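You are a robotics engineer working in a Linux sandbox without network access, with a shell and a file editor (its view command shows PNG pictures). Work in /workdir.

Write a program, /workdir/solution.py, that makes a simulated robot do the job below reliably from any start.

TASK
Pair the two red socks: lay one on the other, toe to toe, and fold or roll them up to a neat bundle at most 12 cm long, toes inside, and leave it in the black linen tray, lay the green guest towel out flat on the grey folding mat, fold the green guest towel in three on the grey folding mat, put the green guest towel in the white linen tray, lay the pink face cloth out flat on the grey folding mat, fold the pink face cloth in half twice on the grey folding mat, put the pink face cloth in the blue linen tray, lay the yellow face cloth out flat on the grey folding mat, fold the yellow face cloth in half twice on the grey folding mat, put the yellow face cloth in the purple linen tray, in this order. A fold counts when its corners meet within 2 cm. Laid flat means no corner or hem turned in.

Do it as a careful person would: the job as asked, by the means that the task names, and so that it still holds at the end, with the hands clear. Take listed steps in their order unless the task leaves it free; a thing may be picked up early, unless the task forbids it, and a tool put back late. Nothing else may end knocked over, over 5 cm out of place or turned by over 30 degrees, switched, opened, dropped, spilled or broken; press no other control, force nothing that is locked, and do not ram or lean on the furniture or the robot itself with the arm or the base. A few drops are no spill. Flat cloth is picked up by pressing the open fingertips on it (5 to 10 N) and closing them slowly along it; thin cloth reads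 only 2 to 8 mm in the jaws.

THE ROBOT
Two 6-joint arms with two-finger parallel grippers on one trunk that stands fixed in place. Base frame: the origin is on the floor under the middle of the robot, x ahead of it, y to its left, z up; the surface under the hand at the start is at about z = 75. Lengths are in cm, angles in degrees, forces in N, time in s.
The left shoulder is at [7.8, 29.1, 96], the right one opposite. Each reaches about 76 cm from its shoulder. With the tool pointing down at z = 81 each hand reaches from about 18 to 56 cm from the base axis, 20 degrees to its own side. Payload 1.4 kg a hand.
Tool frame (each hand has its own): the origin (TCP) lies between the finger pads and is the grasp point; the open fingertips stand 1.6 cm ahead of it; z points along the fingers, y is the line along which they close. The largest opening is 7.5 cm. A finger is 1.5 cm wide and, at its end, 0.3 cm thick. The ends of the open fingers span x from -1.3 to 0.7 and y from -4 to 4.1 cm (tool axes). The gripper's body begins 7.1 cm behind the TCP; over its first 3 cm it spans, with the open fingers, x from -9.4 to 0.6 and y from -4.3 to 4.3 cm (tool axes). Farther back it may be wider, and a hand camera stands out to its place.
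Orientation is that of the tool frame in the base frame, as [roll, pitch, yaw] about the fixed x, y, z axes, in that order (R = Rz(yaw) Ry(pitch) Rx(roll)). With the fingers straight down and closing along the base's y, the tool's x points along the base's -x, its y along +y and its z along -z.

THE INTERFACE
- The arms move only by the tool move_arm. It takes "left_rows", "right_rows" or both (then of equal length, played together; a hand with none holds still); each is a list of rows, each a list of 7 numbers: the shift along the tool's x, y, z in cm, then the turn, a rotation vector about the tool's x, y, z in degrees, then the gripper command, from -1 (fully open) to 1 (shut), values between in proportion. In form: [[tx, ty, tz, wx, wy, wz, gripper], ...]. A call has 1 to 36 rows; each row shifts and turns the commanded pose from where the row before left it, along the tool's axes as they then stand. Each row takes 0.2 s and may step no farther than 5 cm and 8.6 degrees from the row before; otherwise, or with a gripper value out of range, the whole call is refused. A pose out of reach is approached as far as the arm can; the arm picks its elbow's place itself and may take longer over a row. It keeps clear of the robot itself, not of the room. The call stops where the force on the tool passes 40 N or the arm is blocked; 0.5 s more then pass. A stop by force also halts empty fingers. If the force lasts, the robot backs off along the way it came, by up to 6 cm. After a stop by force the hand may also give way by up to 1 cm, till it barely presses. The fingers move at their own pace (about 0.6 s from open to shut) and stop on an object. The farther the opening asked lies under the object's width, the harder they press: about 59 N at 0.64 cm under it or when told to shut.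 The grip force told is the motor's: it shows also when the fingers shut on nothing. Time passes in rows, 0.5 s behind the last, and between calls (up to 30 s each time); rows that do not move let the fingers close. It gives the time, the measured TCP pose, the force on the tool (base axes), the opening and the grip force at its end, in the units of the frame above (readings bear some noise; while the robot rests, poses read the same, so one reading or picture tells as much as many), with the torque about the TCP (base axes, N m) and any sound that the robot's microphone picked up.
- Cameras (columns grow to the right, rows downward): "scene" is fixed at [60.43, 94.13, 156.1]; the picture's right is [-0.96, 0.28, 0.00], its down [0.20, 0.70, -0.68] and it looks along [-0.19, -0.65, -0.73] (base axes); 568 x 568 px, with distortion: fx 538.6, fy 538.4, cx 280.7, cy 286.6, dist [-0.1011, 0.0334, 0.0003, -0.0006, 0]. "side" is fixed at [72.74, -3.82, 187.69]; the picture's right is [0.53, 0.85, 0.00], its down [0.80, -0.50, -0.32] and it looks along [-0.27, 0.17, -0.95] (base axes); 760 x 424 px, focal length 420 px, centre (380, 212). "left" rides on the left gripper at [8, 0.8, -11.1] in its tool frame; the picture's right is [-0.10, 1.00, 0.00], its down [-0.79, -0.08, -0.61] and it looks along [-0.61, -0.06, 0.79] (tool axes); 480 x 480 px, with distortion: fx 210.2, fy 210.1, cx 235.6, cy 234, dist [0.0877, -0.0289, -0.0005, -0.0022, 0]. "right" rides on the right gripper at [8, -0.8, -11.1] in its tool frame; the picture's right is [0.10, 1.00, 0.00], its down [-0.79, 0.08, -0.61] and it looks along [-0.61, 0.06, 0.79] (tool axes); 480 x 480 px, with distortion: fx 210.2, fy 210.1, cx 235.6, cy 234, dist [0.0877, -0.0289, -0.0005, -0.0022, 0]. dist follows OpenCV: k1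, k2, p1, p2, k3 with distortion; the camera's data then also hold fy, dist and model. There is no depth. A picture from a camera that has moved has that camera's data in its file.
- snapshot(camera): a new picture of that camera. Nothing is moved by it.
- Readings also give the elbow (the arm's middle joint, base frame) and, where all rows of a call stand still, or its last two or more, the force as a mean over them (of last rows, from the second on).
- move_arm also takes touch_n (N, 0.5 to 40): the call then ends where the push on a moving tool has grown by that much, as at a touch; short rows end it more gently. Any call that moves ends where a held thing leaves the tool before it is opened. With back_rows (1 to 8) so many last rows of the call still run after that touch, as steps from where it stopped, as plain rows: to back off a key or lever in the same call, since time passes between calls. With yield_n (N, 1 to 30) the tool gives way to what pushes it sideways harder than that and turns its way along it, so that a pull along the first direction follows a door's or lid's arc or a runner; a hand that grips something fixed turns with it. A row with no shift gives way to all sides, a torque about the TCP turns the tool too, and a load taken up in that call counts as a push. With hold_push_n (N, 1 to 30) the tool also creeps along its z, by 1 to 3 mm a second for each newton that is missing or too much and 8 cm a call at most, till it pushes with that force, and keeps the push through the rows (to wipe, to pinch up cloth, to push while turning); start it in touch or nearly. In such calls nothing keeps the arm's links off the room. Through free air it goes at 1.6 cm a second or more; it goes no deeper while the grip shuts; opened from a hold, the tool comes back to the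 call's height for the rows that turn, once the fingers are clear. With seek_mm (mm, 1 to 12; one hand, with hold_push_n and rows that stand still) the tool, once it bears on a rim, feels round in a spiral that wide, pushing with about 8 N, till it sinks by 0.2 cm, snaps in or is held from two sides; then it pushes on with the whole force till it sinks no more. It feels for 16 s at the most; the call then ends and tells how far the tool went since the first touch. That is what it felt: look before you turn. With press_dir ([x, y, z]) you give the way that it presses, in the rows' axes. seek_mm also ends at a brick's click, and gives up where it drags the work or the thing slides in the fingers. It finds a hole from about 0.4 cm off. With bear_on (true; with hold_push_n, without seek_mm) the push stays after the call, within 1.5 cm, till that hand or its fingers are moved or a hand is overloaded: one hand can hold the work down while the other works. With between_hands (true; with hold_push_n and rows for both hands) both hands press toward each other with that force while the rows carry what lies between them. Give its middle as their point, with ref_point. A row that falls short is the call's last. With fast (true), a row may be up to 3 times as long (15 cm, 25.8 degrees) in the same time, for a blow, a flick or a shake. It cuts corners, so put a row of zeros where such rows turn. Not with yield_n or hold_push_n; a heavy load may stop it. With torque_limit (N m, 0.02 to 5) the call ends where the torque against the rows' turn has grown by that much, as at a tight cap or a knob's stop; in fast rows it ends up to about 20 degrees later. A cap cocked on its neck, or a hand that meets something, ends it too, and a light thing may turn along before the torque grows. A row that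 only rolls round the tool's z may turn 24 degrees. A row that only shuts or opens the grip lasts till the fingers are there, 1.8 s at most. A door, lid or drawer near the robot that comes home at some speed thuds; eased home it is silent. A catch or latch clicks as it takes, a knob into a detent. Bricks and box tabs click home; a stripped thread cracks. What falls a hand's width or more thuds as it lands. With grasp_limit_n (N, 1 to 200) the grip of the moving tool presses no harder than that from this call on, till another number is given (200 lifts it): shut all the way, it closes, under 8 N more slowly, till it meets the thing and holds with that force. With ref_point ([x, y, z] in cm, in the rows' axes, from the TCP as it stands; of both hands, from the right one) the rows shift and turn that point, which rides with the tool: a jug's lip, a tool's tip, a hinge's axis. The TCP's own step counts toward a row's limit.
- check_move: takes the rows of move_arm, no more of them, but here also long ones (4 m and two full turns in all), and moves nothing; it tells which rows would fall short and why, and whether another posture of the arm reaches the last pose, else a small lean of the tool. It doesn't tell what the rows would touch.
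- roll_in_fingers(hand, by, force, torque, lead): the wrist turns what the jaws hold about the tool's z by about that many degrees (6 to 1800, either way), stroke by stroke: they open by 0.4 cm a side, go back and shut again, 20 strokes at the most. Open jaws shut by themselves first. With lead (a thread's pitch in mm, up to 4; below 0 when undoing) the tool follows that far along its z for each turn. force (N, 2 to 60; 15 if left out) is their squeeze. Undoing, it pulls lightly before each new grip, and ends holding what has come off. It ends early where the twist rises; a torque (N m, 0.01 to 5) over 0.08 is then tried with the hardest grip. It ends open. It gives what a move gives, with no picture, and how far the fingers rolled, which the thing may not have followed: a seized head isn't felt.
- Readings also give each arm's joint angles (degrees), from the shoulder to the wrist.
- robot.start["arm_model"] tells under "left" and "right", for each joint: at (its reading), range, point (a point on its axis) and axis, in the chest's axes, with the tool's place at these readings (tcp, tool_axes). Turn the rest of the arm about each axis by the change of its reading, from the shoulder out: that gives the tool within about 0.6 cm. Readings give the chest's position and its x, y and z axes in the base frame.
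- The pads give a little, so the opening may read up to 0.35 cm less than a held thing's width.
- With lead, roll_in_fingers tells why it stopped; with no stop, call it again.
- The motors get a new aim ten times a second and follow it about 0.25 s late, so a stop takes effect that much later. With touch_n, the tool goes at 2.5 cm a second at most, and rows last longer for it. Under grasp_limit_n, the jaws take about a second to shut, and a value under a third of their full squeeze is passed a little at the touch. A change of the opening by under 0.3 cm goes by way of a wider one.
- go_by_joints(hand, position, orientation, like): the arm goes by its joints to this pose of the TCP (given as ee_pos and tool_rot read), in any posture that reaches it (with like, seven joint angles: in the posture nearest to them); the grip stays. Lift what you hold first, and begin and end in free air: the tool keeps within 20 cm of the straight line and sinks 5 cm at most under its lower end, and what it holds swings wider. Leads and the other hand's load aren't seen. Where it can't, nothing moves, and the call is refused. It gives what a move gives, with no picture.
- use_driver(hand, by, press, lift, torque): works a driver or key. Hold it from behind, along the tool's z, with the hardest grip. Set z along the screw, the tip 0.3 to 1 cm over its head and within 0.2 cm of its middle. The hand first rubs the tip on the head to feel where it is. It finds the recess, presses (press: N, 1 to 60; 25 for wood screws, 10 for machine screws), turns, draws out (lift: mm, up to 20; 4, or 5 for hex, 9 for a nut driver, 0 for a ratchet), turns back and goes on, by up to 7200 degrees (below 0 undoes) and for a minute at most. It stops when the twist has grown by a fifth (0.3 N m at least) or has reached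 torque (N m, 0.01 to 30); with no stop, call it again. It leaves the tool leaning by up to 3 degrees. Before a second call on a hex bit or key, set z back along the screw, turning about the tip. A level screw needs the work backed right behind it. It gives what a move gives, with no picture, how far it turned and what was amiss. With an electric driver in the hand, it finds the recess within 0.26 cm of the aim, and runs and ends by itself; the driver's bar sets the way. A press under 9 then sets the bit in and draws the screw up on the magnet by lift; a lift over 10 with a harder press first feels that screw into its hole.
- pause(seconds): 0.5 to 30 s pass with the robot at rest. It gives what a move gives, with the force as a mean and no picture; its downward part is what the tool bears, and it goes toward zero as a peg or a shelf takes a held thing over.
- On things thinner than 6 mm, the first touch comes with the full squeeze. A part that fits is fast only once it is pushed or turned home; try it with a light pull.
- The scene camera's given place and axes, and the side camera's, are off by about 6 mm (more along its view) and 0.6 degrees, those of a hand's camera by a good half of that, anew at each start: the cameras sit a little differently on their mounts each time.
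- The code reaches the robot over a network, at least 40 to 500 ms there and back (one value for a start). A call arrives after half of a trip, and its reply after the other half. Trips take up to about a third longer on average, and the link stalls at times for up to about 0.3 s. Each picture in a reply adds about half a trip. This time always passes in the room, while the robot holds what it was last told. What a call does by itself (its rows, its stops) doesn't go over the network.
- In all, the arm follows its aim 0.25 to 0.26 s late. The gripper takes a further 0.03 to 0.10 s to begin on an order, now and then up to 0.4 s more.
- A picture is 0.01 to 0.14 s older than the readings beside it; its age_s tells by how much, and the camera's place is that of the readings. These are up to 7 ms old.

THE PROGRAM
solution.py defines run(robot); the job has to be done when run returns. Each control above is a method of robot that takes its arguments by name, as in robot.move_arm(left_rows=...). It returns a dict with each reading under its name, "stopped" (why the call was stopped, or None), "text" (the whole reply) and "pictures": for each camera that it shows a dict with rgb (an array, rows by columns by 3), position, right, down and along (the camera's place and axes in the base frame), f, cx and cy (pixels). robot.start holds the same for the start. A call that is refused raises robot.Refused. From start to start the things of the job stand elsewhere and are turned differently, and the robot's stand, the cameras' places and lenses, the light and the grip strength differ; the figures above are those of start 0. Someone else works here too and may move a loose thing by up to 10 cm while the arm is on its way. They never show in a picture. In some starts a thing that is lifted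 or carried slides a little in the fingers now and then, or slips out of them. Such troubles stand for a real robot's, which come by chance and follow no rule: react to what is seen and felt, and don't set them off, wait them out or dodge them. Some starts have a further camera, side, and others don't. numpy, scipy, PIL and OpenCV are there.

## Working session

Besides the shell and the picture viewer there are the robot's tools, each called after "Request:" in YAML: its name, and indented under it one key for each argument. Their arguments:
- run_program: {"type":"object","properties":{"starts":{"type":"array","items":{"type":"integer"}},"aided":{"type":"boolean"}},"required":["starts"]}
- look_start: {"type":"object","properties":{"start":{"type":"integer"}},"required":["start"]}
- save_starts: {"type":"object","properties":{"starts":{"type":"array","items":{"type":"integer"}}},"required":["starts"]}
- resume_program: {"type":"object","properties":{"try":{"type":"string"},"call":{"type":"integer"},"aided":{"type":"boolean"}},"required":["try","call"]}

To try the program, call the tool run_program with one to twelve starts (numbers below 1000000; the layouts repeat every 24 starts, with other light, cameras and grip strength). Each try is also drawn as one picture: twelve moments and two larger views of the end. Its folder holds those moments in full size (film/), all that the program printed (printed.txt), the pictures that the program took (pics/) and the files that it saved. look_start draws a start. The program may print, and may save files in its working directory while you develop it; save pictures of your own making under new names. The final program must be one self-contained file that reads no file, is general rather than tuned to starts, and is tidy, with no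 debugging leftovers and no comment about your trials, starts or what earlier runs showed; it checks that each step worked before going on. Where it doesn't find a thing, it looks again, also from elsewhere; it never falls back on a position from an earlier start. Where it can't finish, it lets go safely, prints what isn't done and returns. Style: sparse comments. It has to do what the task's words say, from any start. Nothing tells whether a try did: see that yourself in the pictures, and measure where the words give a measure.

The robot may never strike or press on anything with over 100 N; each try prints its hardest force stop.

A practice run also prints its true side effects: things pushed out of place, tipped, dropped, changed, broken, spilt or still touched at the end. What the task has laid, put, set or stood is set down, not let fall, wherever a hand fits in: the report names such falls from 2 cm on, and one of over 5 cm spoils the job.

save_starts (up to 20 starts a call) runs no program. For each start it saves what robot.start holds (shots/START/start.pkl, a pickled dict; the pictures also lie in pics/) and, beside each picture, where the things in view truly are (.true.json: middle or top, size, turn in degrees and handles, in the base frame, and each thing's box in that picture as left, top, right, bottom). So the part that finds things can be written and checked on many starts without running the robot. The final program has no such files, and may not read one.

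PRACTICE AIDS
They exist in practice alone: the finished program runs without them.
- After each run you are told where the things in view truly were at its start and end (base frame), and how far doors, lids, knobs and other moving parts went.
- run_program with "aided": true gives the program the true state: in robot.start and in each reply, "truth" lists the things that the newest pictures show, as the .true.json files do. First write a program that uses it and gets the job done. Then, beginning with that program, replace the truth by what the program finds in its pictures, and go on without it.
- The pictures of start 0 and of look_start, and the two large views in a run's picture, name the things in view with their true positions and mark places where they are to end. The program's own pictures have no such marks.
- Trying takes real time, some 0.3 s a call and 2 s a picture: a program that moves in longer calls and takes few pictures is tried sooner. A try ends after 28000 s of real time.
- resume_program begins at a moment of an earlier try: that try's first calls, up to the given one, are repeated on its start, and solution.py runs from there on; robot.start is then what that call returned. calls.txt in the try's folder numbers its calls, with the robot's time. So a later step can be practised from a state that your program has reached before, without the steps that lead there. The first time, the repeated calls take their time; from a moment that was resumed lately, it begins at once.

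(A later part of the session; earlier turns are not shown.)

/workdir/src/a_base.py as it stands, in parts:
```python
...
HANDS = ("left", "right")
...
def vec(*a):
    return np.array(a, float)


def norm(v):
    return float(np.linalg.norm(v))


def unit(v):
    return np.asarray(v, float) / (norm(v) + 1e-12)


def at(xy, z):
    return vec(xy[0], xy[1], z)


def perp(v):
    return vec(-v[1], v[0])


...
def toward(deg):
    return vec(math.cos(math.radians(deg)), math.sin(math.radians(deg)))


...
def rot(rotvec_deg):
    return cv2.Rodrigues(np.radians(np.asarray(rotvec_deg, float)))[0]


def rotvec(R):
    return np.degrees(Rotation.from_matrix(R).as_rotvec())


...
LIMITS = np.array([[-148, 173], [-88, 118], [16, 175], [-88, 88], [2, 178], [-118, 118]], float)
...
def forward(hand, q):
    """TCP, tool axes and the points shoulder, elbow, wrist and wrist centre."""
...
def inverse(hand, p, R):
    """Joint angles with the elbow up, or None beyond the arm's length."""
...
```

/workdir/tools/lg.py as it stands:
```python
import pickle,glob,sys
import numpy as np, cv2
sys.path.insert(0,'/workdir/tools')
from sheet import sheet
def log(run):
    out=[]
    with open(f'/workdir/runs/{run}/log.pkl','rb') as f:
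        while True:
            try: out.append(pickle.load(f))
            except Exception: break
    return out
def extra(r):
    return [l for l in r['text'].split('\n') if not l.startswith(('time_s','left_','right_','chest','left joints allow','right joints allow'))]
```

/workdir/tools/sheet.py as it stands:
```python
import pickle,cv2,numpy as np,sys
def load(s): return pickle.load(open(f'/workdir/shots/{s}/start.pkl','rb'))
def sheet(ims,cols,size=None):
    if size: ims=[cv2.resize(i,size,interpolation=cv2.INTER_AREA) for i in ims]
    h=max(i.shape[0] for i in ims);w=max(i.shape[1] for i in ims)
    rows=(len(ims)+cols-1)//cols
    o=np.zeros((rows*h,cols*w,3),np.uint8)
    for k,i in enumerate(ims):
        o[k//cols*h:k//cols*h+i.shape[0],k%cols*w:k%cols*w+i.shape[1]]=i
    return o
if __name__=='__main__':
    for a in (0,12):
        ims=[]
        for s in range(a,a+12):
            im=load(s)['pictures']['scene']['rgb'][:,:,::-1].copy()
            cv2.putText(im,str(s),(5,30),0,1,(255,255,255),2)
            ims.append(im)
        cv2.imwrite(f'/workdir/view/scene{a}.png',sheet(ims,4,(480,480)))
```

View /workdir/view/a.png

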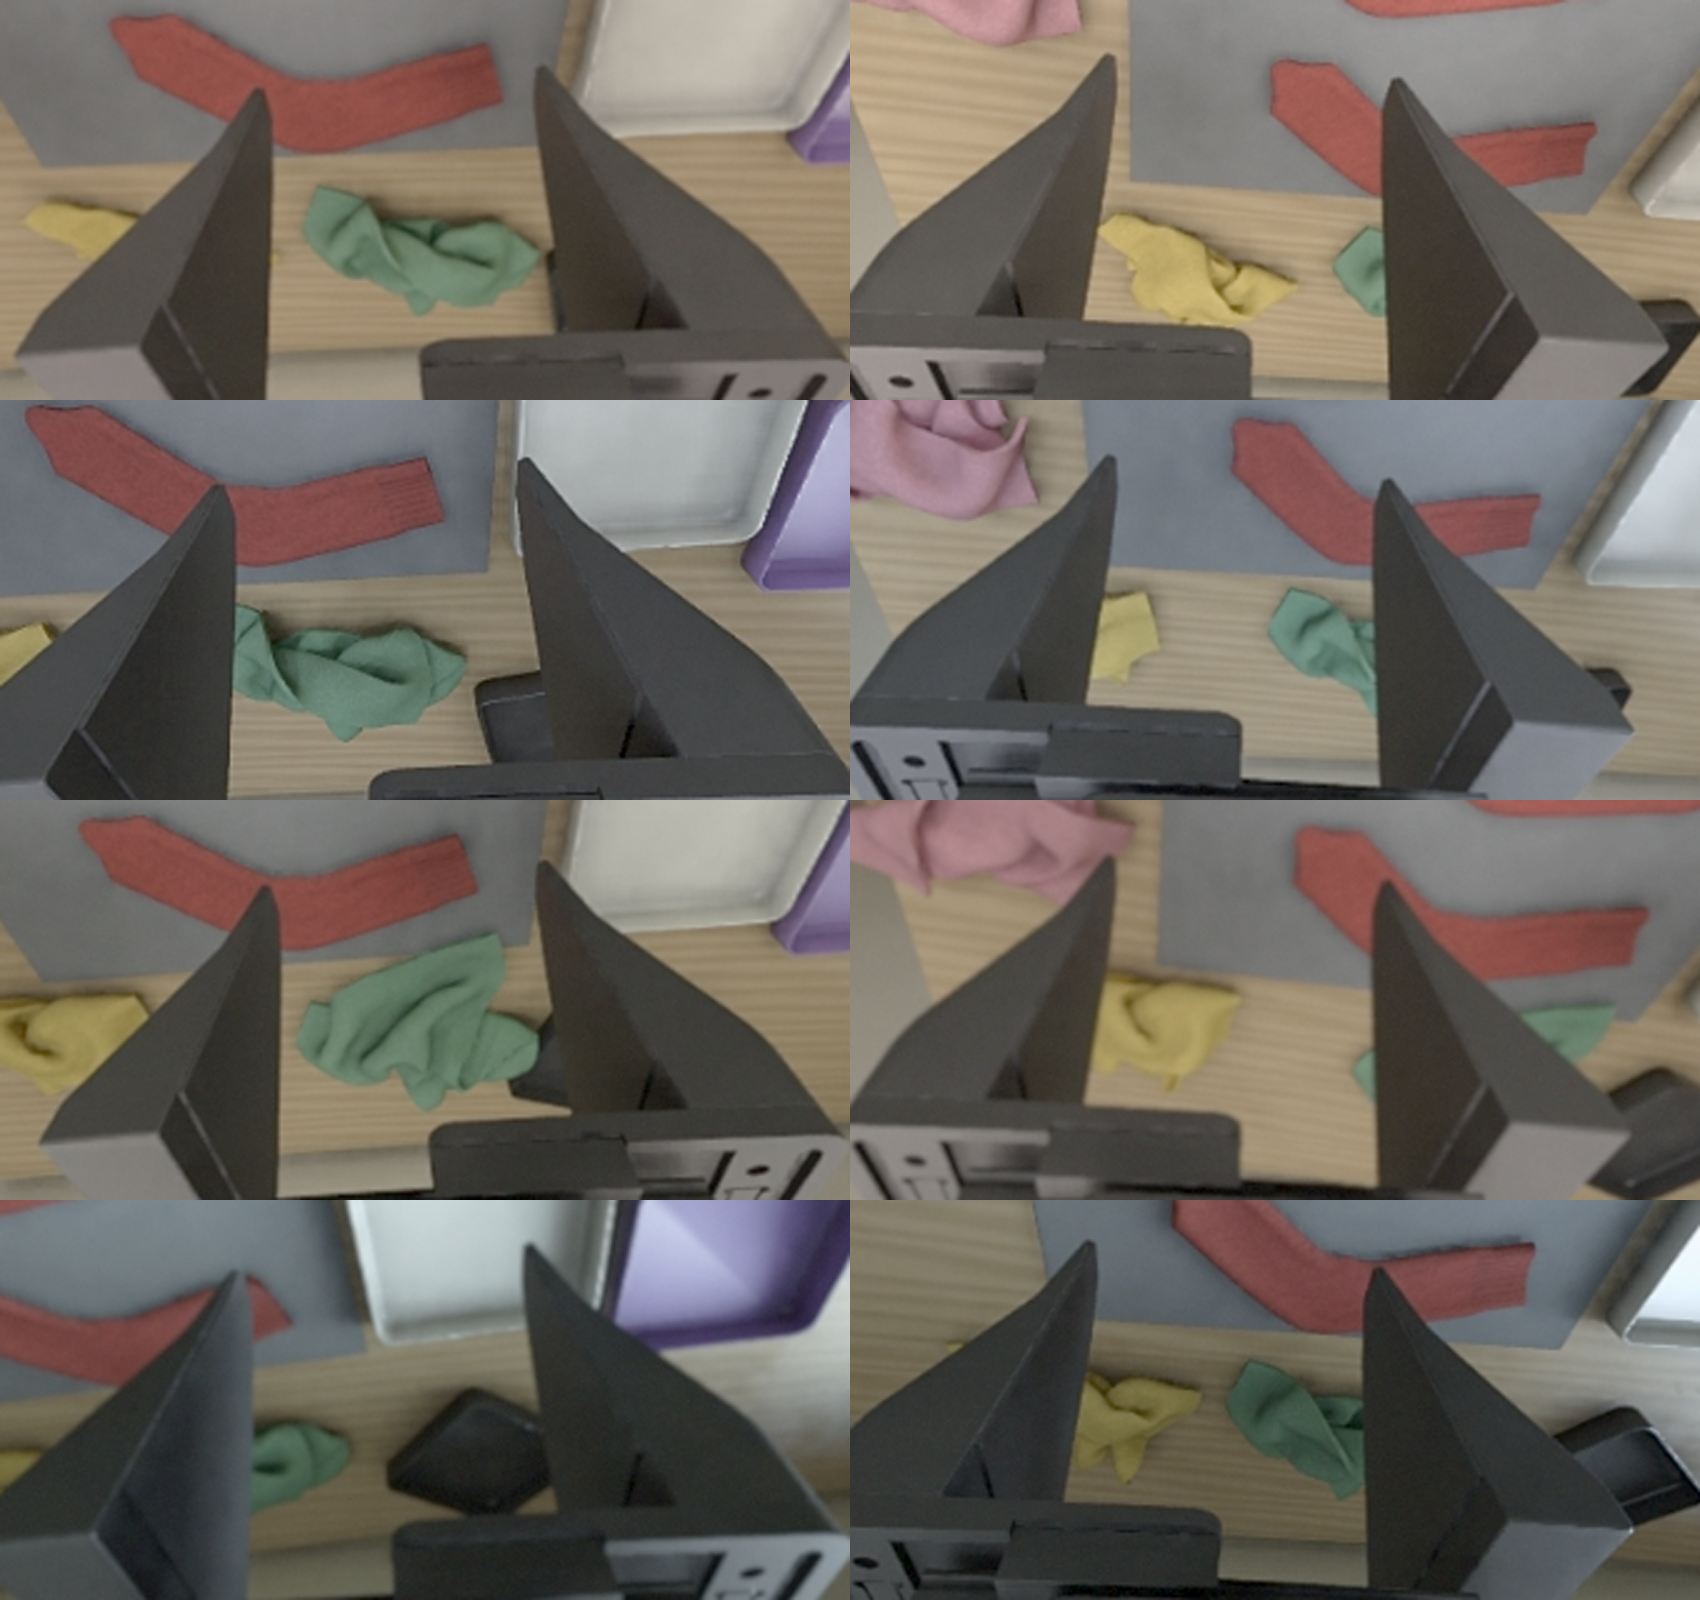

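```bash
cd /workdir; cat > src/b_view.py <<'E'
# ---------------------------------------------------------------- pictures

TABLE_Z, MAT_Z, RIM_Z = 75.0, 75.3, 78.0
MAT_SIZE = (34.0, 43.0)

# log(R/G), log(B/G) against the grey of the mat
TINTS = {"grey": (0.0, 0.0), "wood": (0.17, -0.30), "red": (0.85, -0.10), "green": (-0.36, -0.30),
         "pink": (0.43, 0.05), "yellow": (0.17, -0.76), "blue": (-0.28, 0.27), "purple": (0.21, 0.43)}
TINT_NAMES = list(TINTS)
TINT_TABLE = np.array(list(TINTS.values()), np.float32)

# outlines of the two open fingers about their tips, in the left camera's picture
FINGER_OUTLINES = (((-23.6, 33.6), (-7.6, 10.8), (0, 0), (3.6, 4.8), (5, 17), (4.8, 40)),
                   ((-0.8, 37.6), (-2.8, 7.6), (0, 0), (7.2, 7.6), (17, 23.6), (33, 36)))
FINGERTIPS = np.array([[0.0, -3.9, 1.6], [0.0, 3.9, 1.6]])


def sample(img, uv, outside=0.0):
    uv = np.asarray(uv, np.float32)
    flat = uv if uv.ndim == 3 else uv.reshape(1, -1, 2)
    out = cv2.remap(img, flat, None, cv2.INTER_LINEAR, borderValue=(outside,) * 4)
    return out.reshape(uv.shape[:-1] + img.shape[2:])


def nearest_tint(ch):
    d = ((ch[..., None, :2] - TINT_TABLE) ** 2).sum(-1)
    return d.argmin(-1), np.sqrt(d.min(-1))


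class View:
    """A picture with its camera; R's columns are the picture's right, down and along."""

    def __init__(self, name, pic):
        self.name, self.rgb = name, np.ascontiguousarray(pic["rgb"])
        self.pos = np.array(pic["position"], float)
        u, _, vt = np.linalg.svd(np.array([pic["right"], pic["down"], pic["along"]], float).T)
        self.R = u @ vt
        self.K = np.array([[pic["f"], 0, pic["cx"]], [0, pic.get("fy", pic["f"]), pic["cy"]], [0, 0, 1]], float)
        self.dist = np.array(pic.get("dist", np.zeros(5)), float)
        a = np.log(cv2.GaussianBlur(self.rgb.astype(np.float32), (0, 0), 0.7) + 4)
        self.ch = np.dstack([a[..., 0] - a[..., 1], a[..., 2] - a[..., 1], a[..., 1]])
        self.free = np.ones(self.rgb.shape[:2], np.float32)

    def project(self, pts):
        c = (np.asarray(pts, float) - self.pos) @ self.R
        depth = np.maximum(c[..., 2], 1e-3)
        x, y = c[..., 0] / depth, c[..., 1] / depth
        r2 = x * x + y * y
        k1, k2, p1, p2, k3 = self.dist
        f = 1 + r2 * (k1 + r2 * (k2 + r2 * k3))
        u = self.K[0, 0] * (x * f + 2 * p1 * x * y + p2 * (r2 + 2 * x * x)) + self.K[0, 2]
        v = self.K[1, 1] * (y * f + p1 * (r2 + 2 * y * y) + 2 * p2 * x * y) + self.K[1, 2]
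        return np.where((r2 < 2.6)[..., None], np.stack([u, v], -1), -1e4)

    def ideal(self, uv):
        n = cv2.undistortPoints(np.asarray(uv, float).reshape(-1, 1, 2), self.K, self.dist).reshape(-1, 2)
        return np.c_[n, np.ones(len(n))]

    def on_plane(self, uv, z):
        d = self.ideal(uv) @ self.R.T
        return self.pos + d * ((z - self.pos[2]) / np.minimum(d[:, 2], -1e-3))[:, None]

    def balance(self, cast, places):
        """Takes the colour cast out, judged by the mat and the wood around it; returns the cast."""
        uv = self.project(places)
        s = sample(self.ch, uv)[sample(self.free, uv) > 0.99]
        s = s[s[:, 2] > 3.5]
        for reach in (0.2, 0.12, 0.08):
            kind, off = nearest_tint(s[:, :2] - cast)
            good = (kind < 2) & (off < reach)
            if good.sum() > 30:
                cast = np.median(s[good, :2] - TINT_TABLE[kind[good]], 0)
        self.ch[..., :2] -= cast
        return cast

    def fingertips(self, guesses):
        """Where the open fingers' tips stand in a hand's picture."""
        img, found = np.log(cv2.GaussianBlur(self.rgb.astype(np.float32), (0, 0), 0.7) + 8), []
        outlines = np.array(FINGER_OUTLINES, float)
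        if self.name == "right":
            outlines = outlines[::-1, ::-1] * [-1, 1]
        shifts = np.mgrid[-14:14.1:0.5, -12:12.1:0.5].reshape(2, -1).T
        for guess, outline in zip(guesses, outlines):
            score = np.zeros(len(shifts))
            for a, b in zip(outline, outline[1:]):
                out = -perp(unit(b - a)) * 1.8
                pts = guess + shifts[:, None] + np.linspace(a, b, 6)[1:-1]
                step = np.linalg.norm(sample(img, pts + out) - sample(img, pts - out), axis=-1)
                score += np.minimum(step, 0.9).sum(1)
            found.append(guess + shifts[score.argmax()])
        return np.array(found)

    def mat_edges(self, corners, reach):
        """Rows (side, ideal ray) where grey turns to wood within `reach` pixels of the mat's outline."""
        found, steps = [], np.arange(-reach - 6, reach + 7.0)
        for k in range(4):
            a, b = corners[k], corners[(k + 1) % 4]
            pts, along = np.linspace(a, b, 34)[2:-2], unit(b - a)
            uv = self.project(pts)
            t = self.project(pts + 0.1 * along) - uv
            n = np.c_[-t[:, 1], t[:, 0]] / (np.linalg.norm(t, axis=1)[:, None] + 1e-9)
            n *= np.sign(((self.project(pts - 0.1 * at(perp(along), 0)) - uv) * n).sum(1))[:, None]
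            grid = uv[:, None] + steps[None, :, None] * n[:, None]
            s, free = sample(self.ch, grid), sample(self.free, grid) > 0.99
            w, off = (s[..., 0] * 0.17 - s[..., 1] * 0.3) / 0.119, np.abs(s[..., 0] * 0.3 + s[..., 1] * 0.17) / 0.345
            grey = free & (np.abs(w) < 0.4) & (off < 0.08) & (s[..., 2] > 3.5)
            wood = free & (w > 0.55) & (w < 1.6) & (off < 0.1) & (s[..., 2] > 3.3)
            hit = (w[:, 6:-6] < 0.5) & (w[:, 7:-5] >= 0.5) & wood[:, 8:-4] & wood[:, 9:-3]
            for j in range(5):
                hit &= grey[:, j:j - 12]
            for i in np.flatnonzero(hit.any(1)):
                j = 6 + min(np.flatnonzero(hit[i]), key=lambda j: abs(steps[j + 6]))
                found.append([k, *(uv[i] + n[i] * (steps[j] + (0.5 - w[i, j]) / (w[i, j + 1] - w[i, j])))])
        found = np.array(found).reshape(-1, 3)
        return np.c_[found[:, 0], self.ideal(found[:, 1:])] if len(found) else np.zeros((0, 4))
E
cat > /tmp/t.py <<'E'
import sys,json; sys.path.insert(0,'/workdir/tools')
from lg import *
from sheet import load
exec(open('/workdir/src/a_base.py').read());exec(open('/workdir/src/b_view.py').read())
np.set_printoptions(linewidth=200,suppress=True,precision=2)
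ims=[];A={h:[] for h in HANDS}
for s in range(40):
    d=load(s)
    for h in HANDS:
        v=View(h,d['pictures'][h]);R=Rotation.from_euler('xyz',d[h+'_tool_rot'],degrees=True).as_matrix();p=np.array(d[h+'_ee_pos'])
        g=v.project(p+FINGERTIPS@R.T); t=v.fingertips(g)
        r=v.ideal(t)@v.R.T@R; c=R.T@(v.pos-p); A[h].append((c+r*((1.6-c[2])/r[:,2])[:,None]).ravel())
        for u in t:
            x,y=u.round().astype(int); im=cv2.resize(v.rgb[y-12:y+13,x-12:x+13,::-1],None,fx=3,fy=3); cv2.circle(im,(37,37),1,(0,255,0),-1); ims.append(im)
for h in HANDS: print(np.median(A[h],0),np.std(A[h],0))
cv2.imwrite('view/a.png',sheet(ims,20))
E
python3 /tmp/t.py
```

```text
[ 0.72 -4.01  1.6   0.68  3.88  1.6 ] [0.25 0.24 0.   0.23 0.28 0.  ]
[ 0.73 -3.88  1.6   0.73  3.88  1.6 ] [0.21 0.27 0.   0.24 0.25 0.  ]
```

View /workdir/view/a.png

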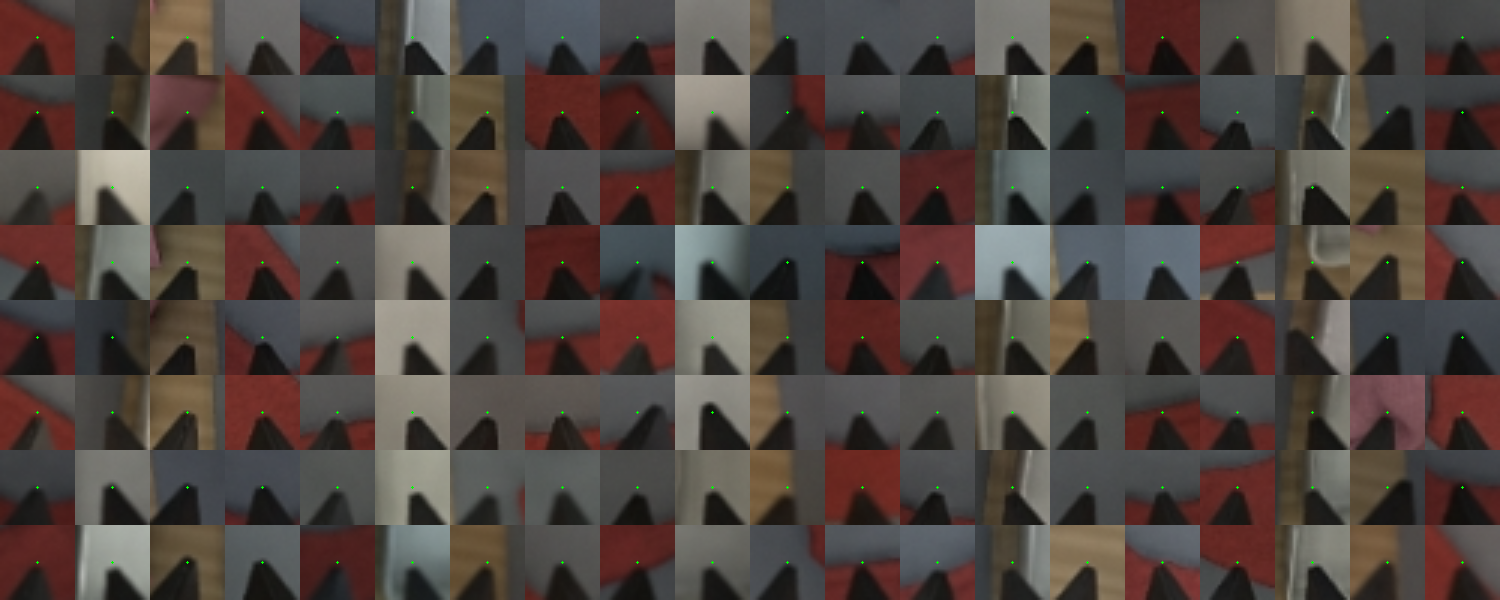

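```bash
cd /workdir; sed -i 's/^FINGERTIPS = .*/FINGERTIPS = np.array([[0.75, -3.92, 1.6], [0.75, 3.92, 1.6]])/' src/b_view.py; python3 /tmp/t.py
cat > src/c_world.py <<'E'
# ---------------------------------------------------------------- calibration

def rectangle(centre, yaw, size):
    u, v = toward(yaw) * size[0] / 2, toward(yaw + 90) * size[1] / 2
    return np.array([u + v, v - u, -u - v, u - v]) + centre


def raised(pts, z):
    pts = np.asarray(pts, float)
    return np.concatenate([pts[..., :2], np.full(pts.shape[:-1] + (1,), z)], -1)


def capsules(hand, q, gap=7.5):
    """The arm as (end, end, radius)."""
    p, R, (shoulder, elbow, wrist, centre) = forward(hand, q)
    tool = [((-4.4, 0, -16.6), (-4.4, 0, -10), 4.0), ((-7, -3, -8.6), (-7, 3, -8.6), 2.8),
            ((-1.8, -3, -8.6), (-1.8, 3, -8.6), 2.8), ((0, 0, -12), (8, 0, -11.5), 2.2)]
    for y in (-gap / 2, gap / 2):
        tool += [((-2, 1.25 * y, -7), (-1, 1.1 * y, -3), 2.2), ((-1, 1.1 * y, -3), (0, y, 1), 1.0)]
    return ([(shoulder, elbow, 5.0), (elbow, wrist, 5.0), (wrist, centre, 6.0)]
            + [(p + R @ vec(*a), p + R @ vec(*b), r) for a, b, r in tool])


class World:
    """Running estimate of the mat's place and of how joints and cameras differ from their readings."""

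    SLOT = {"left": 3, "right": 18, "scene": 33, "side": 39}

    def __init__(self):
        arm = [1, 1, 1, 3, 2.5, 2.5] + [0.8, 1.2, 0.8] + [0.3] * 3 + [0.35] * 3
        fixed = [0.6] * 3 + [0.5] * 3
        self.x = np.zeros(45)
        self.info = np.diag(1 / np.array([4, 4, 4] + arm * 2 + fixed * 2, float) ** 2)
        self.cast, self.fixed = {}, set()

    def mat(self, x=None, shrink=0.0):
        x = self.x if x is None else x
        return rectangle(x[:2], x[2], np.array(MAT_SIZE) - 2 * shrink)

    def bias(self, hand, q, x=None):
        x = (self.x if x is None else x)[self.SLOT[hand]:]
        a, b, c = np.radians([q[1], q[1] + q[2] - 104, q[1] + q[2] + q[3] - 90])
        load = vec(0.8 * math.sin(a) + 0.5 * math.cos(b) - 0.6, math.cos(b) + 0.3 * math.cos(c) - 0.9, math.cos(c))
        d = x[:6].copy()
        d[1:4] += x[6:9] * load
        return d

    def true_pose(self, hand, read, x=None):
        q = inverse(hand, *read)
        return read if q is None else forward(hand, q + self.bias(hand, q, x))[:2]

    def read_joints(self, hand, p, R):
        q = inverse(hand, p, R)
        return None if q is None else q - self.bias(hand, q - self.bias(hand, q))

    def camera(self, name, given, read, x):
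        """True place and axes of a camera; x may end in six numbers for this picture's own error."""
        i = self.SLOT[name]
        if name not in HANDS:
            return given[0] + x[i:i + 3], rot(x[i + 3:i + 6]) @ given[1]
        p, R = self.true_pose(name, read, x)
        if len(x) > 45:
            p, R = p + x[45:48], rot(x[48:51]) @ R
        return (p + R @ (read[1].T @ (given[0] - read[0]) + x[i + 9:i + 12]),
                R @ rot(x[i + 12:i + 15]) @ read[1].T @ given[1])

    def place(self, view, read=None, tips=False, own=True):
        """Puts the picture's camera where it truly is, and learns from it."""
        name, given = view.name, (view.pos, view.R)
        view.pos, view.R = self.camera(name, given, read, self.x)
        spread = (np.mgrid[-16:32:1.5, -30:30:1.5].reshape(2, -1).T @ rot([0, 0, self.x[2]])[:2, :2].T) + self.x[:2]
        first = name not in self.cast
        self.cast[name] = view.balance(self.cast.get(name, np.zeros(2, np.float32)), raised(spread, MAT_Z))
        if name in self.fixed:
            return view
        seen = None
        if tips:
            guess = (FINGERTIPS @ read[1].T + read[0] - given[0]) @ given[1] @ view.R.T + view.pos
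            seen = view.ideal(view.fingertips(view.project(guess)))[:, :2]
        own_info = np.diag(1 / np.array([0.25] * 3 + [0.45] * 3) ** 2)
        prior, x0 = np.block([[self.info, np.zeros((45, 6))], [np.zeros((6, 45)), own_info]]), np.r_[self.x, np.zeros(6)]
        i = self.SLOT[name]
        used = [0, 1, 2] + (list(range(i, i + 15)) + list(range(45, 51)) if name in HANDS else list(range(i, i + 6)))
        f, x = view.K[0, 0], x0.copy()

        def misfit(x, edges):
            pos, R = self.camera(name, given, read, x)
            c = raised(self.mat(x), MAT_Z) - pos
            n = (np.cross(c, np.roll(c, -1, 0)) @ R)[edges[:, 0].astype(int)]
            r = f * (n * edges[:, 1:]).sum(1) / np.linalg.norm(n[:, :2], axis=1) / 1.5
            if seen is None:
                return r
            mount = x[i + 9:i + 15]
            c = (FINGERTIPS - read[1].T @ (given[0] - read[0]) - mount[:3]) @ rot(mount[3:]) @ read[1].T @ given[1]
            return np.r_[r, f * (c[:, :2] / c[:, 2:] - seen).ravel() / 1.2]

        H = prior
        for reach, scales in ((38 if first else 14, (20, 6, 2)), (5, (1, 1))):
            edges = view.mat_edges(raised(self.mat(x), MAT_Z), reach)
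            if len(edges) < 8:
                break
            for scale in scales:
                r = misfit(x, edges)
                J = np.zeros((len(r), 51))
                for k in used:
                    J[:, k] = (misfit(x + 1e-3 * np.eye(51)[k], edges) - r) / 1e-3
                w = 1 / (1 + (r / scale) ** 2)
                H = prior + J.T @ (J * w[:, None])
                x = x - np.linalg.solve(H, J.T @ (w * r) + prior @ (x - x0))
            view.pos, view.R = self.camera(name, given, read, x)
        view.edges = np.bincount(edges[:, 0].astype(int), minlength=4)
        self.x = x[:45]
        self.info = H[:45, :45] - H[:45, 45:] @ np.linalg.solve(H[45:, 45:], H[45:, :45])
        view.pos, view.R = self.camera(name, given, read, x if own else self.x)
        if name not in HANDS and (view.edges > 6).sum() >= 3:
            self.fixed.add(name)
        return view

    def find_mat(self, view):
        """First guess at the mat: the rectangle of grey and red that has wood around it."""
        xs, ys = np.arange(5, 85, 0.5), np.arange(-80, 80, 0.5)
        uv = view.project(raised(np.stack(np.meshgrid(xs, ys, indexing="ij"), -1), MAT_Z))
        ch, free = sample(view.ch, uv), sample(view.free, uv) > 0.99
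        kind, _ = nearest_tint(ch)
        lit = free & (ch[..., 2] > 3.5)
        inside = (lit & (kind == 0)) + 3.0 * (free & (kind == 2)) - 2.0 * (lit & (kind == 1)) - (free & ~lit)
        best = (-1e9, None)
        for yaw in range(-20, 21, 4):
            masks = [np.zeros((131, 131), np.float32) for _ in range(2)]
            for m, grow in zip(masks, (0, 5)):
                box = rectangle(vec(65, 65), yaw, 2 * np.array(MAT_SIZE) + 2 * grow)
                cv2.fillConvexPoly(m, np.round(box[:, ::-1]).astype(np.int32), 1.0)
            score = (cv2.filter2D(inside.astype(np.float32), -1, masks[0], borderType=cv2.BORDER_CONSTANT)
                     + 3 * cv2.filter2D((lit & (kind == 1)).astype(np.float32), -1, masks[1] - masks[0],
                                        borderType=cv2.BORDER_CONSTANT))
            a, b = np.unravel_index(score.argmax(), score.shape)
            best = max(best, (float(score[a, b]), (xs[a], ys[b], yaw)))
        self.x[:3] = best[1]
        return best[0] > 2500
E
cat > src/d_rig.py <<'E'
# ---------------------------------------------------------------- motion

def between(a, b, t):
    return a[0] + t * (b[0] - a[0]), a[1] @ rot(t * rotvec(a[1].T @ b[1]))


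class Rig:
    """Moves the hands and takes pictures, all in true poses."""

    def __init__(self, robot):
        self.robot, self.now, self.world = robot, robot.start, World()
        self.command = {h: self.reading(h) for h in HANDS}
        self.grip = {h: 1 - 2 * min(self.gap(h), 7.5) / 7.5 for h in HANDS}

    def reading(self, hand):
        R = Rotation.from_euler("xyz", self.now[hand + "_tool_rot"], degrees=True).as_matrix()
        return np.array(self.now[hand + "_ee_pos"], float), R

    def pose(self, hand):
        return self.world.true_pose(hand, self.reading(hand))

    def aim(self, hand):
        return self.world.true_pose(hand, self.command[hand])

    def gap(self, hand):
        return self.now[hand + "_finger_gap"]

    def joints(self, hand):
        q = np.delete(np.array(self.now[hand + "_joint angles"], float), 2)
        return q + self.world.bias(hand, q)

    def slack(self, hand, p, R):
        """Degrees left to the nearest joint limit."""
        q = self.world.read_joints(hand, p, R)
        return -90.0 if q is None else float(min((q - LIMITS[:, 0]).min(), (LIMITS[:, 1] - q).min()))

    def mask_arms(self, view):
        for h in HANDS:
            if h == view.name:
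                p, R = self.reading(h)
                view.free[310:, 60:440] = 0
                for s in (-1, 1):
                    y = self.gap(h) / 2
                    finger = [(1.3, y - 0.5, 1.9), (1.3, y + 0.9, 1.9), (1.0, y + 2.9, -5.5), (1.0, y - 0.5, -7),
                              (-5, y - 0.6, -7), (-1.5, y - 0.6, 1.6)]
                    uv = view.project(p + (np.array(finger) * [1, s, 1]) @ R.T)
                    cv2.fillConvexPoly(view.free, cv2.convexHull(uv[uv[:, 0] > -1e3].astype(np.int32)), 0.0)
                continue
            for a, b, r in capsules(h, self.joints(h), self.gap(h)):
                pts = np.linspace(a, b, 2 + int(norm(b - a) / r * 2))
                for uv, depth in zip(view.project(pts), (pts - view.pos) @ view.R[:, 2]):
                    if depth > r and uv[0] > -1e3:
                        cv2.circle(view.free, (int(uv[0]), int(uv[1])), int(view.K[0, 0] * r / depth) + 2, 0.0, -1)
        return view

    def view_of(self, name, pic, **options):
        view = self.mask_arms(View(name, pic))
        return self.world.place(view, self.reading(name) if name in HANDS else None, **options)

    def look(self, name, **options):
        return self.view_of(name, self.robot.snapshot(camera=name)["pictures"][name], **options)

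    def play(self, tracks, **options):
        """tracks: hand -> list of (position, axes, grip), one a row. Returns why it ended early, or None."""
        count = max(len(t) for t in tracks.values())
        for first in range(0, count, 36):
            rows = {}
            for h, track in tracks.items():
                p, R = self.command[h]
                rows[h + "_rows"] = []
                for i in range(first, min(first + 36, count)):
                    *pose, g = track[min(i, len(track) - 1)]
                    q = self.world.read_joints(h, *pose)
                    p2, R2 = pose if q is None else forward(h, q)[:2]
                    shift, turn = R.T @ (p2 - p), rotvec(R.T @ R2)
                    k = 2.9 if options.get("fast") else 1.0
                    shift *= min(1.0, 4.95 * k / (norm(shift) + 1e-9)) * (norm(shift) > 0.02)
                    turn *= min(1.0, 8.5 * k / (norm(turn) + 1e-9)) * (norm(turn) > 0.05)
                    rows[h + "_rows"].append([float(v) for v in (*shift, *turn, g)])
                    p, R = p + R @ shift, R @ rot(turn)
                self.command[h], self.grip[h] = (p, R), g
            self.now = self.robot.move_arm(**rows, **options)
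            why = self.now["stopped"] or next((s for s in self.now["text"].split("\n") if "out of reach" in s), None)
            if why:
                for h in tracks:
                    self.command[h] = self.reading(h)
                return why
        return None

    def lines(self, poses, step=4.5, grip=None):
        """Straight tracks through each hand's list of poses; the hands pass theirs together."""
        tracks, last = {h: [] for h in poses}, {h: self.aim(h) for h in poses}
        for k in range(len(next(iter(poses.values())))):
            n = max(max(norm(poses[h][k][0] - last[h][0]) / step, norm(rotvec(last[h][1].T @ poses[h][k][1])) / 8.0)
                    for h in poses)
            n = max(1, math.ceil(n - 1e-6))
            for h in poses:
                g = self.grip[h] if grip is None else grip
                tracks[h] += [(*between(last[h], poses[h][k], (i + 1) / n), g) for i in range(n)]
                last[h] = poses[h][k]
        return tracks

    def go(self, poses, step=4.5, grip=None, **options):
        poses = {h: p if isinstance(p, list) else [p] for h, p in poses.items()}
        return self.play(self.lines(poses, step, grip), **options)
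E
cat > /tmp/t.py <<'E'
import sys,json,time; sys.path.insert(0,'/workdir/tools')
from lg import *
from sheet import load
for f in ('a_base','b_view','c_world','d_rig'): exec(open(f'/workdir/src/{f}.py').read())
np.set_printoptions(linewidth=200,suppress=True,precision=2)
class R: pass
ims=[];ER=[]
for s in range(40):
    r=R(); r.start=d=load(s); rig=Rig(r); t=time.time()
    m=[t for t in json.load(open(f'shots/{s}/pics/000_scene.true.json'))['things'] if 'mat' in t['name']][0]['top']
    ok=rig.world.find_mat(rig.mask_arms(View('scene',d['pictures']['scene']))); e0=rig.world.x[:3]-[m[0],m[1],0]
    vs=[rig.view_of(c,d['pictures'][c],tips=c in HANDS) for c in ('scene','left','right')]
    ER.append(rig.world.x[:3]-[m[0],m[1],0])
    if not ok or s<3 or min((v.edges>5).sum() for v in vs)<3: print(s,ok,e0,ER[-1],[v.edges for v in vs],round(time.time()-t,2))
    if s in (2,7,17,22):
        for v in vs:
            im=v.rgb[:,:,::-1].copy(); im[v.free<0.5]=im[v.free<0.5]//2+np.uint8([60,0,0])
            C=raised(rig.world.mat(),MAT_Z)
            for i in range(4):
                for u in v.project(np.linspace(C[i],C[(i+1)%4],30)): cv2.circle(im,tuple(u.astype(int)),1,(0,255,0),-1)
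            ims.append(im)
print(np.std(ER,0),np.abs(ER).max(0))
cv2.imwrite('view/a.png',sheet(ims,6,(320,320)))
E
python3 /tmp/t.py
```

```text
[ 0.74 -3.99  1.6   0.72  3.84  1.6 ] [0.29 0.22 0.   0.3  0.28 0.  ]
[ 0.73 -3.83  1.6   0.73  3.86  1.6 ] [0.31 0.24 0.   0.29 0.25 0.  ]
0 True [ 0.5 -0.7  0. ] [ 0.44  0.11 -0.2 ] [array([ 2, 24, 29, 23]), array([20, 28, 25,  7]), array([27, 29, 18, 13])] 0.22
1 True [-0.5 -0.7  0. ] [-0.05 -0.25  0.27] [array([ 3, 25, 27, 30]), array([14, 24, 18, 16]), array([25, 30, 17, 15])] 0.23
2 True [-0.5  0.8  0. ] [-0.23  0.25 -0.02] [array([23, 26, 30, 24]), array([30, 20,  9, 16]), array([25, 29, 17, 11])] 0.23
7 True [-1.  -0.7  0. ] [-1.18 -0.    0.09] [array([ 2,  4, 26, 12]), array([28, 19, 12, 10]), array([30, 27, 23,  5])] 0.22
27 True [-1.   0.3  0. ] [ 0.31 -0.09  0.13] [array([ 2,  4, 27, 24]), array([30, 18, 10, 15]), array([26, 29, 18, 13])] 0.18
35 True [ 0.  -0.2  0. ] [-0.53  0.08 -0.31] [array([ 0,  0, 19, 20]), array([30,  3, 14, 17]), array([25, 26, 20,  9])] 0.19
37 True [ 0.5 -1.7  0. ] [ 0.97 -0.25  0.19] [array([ 0,  0, 19, 23]), array([28,  0, 11, 19]), array([29, 30, 19, 12])] 0.21
[0.52 0.28 0.27] [1.18 0.64 0.66]
```

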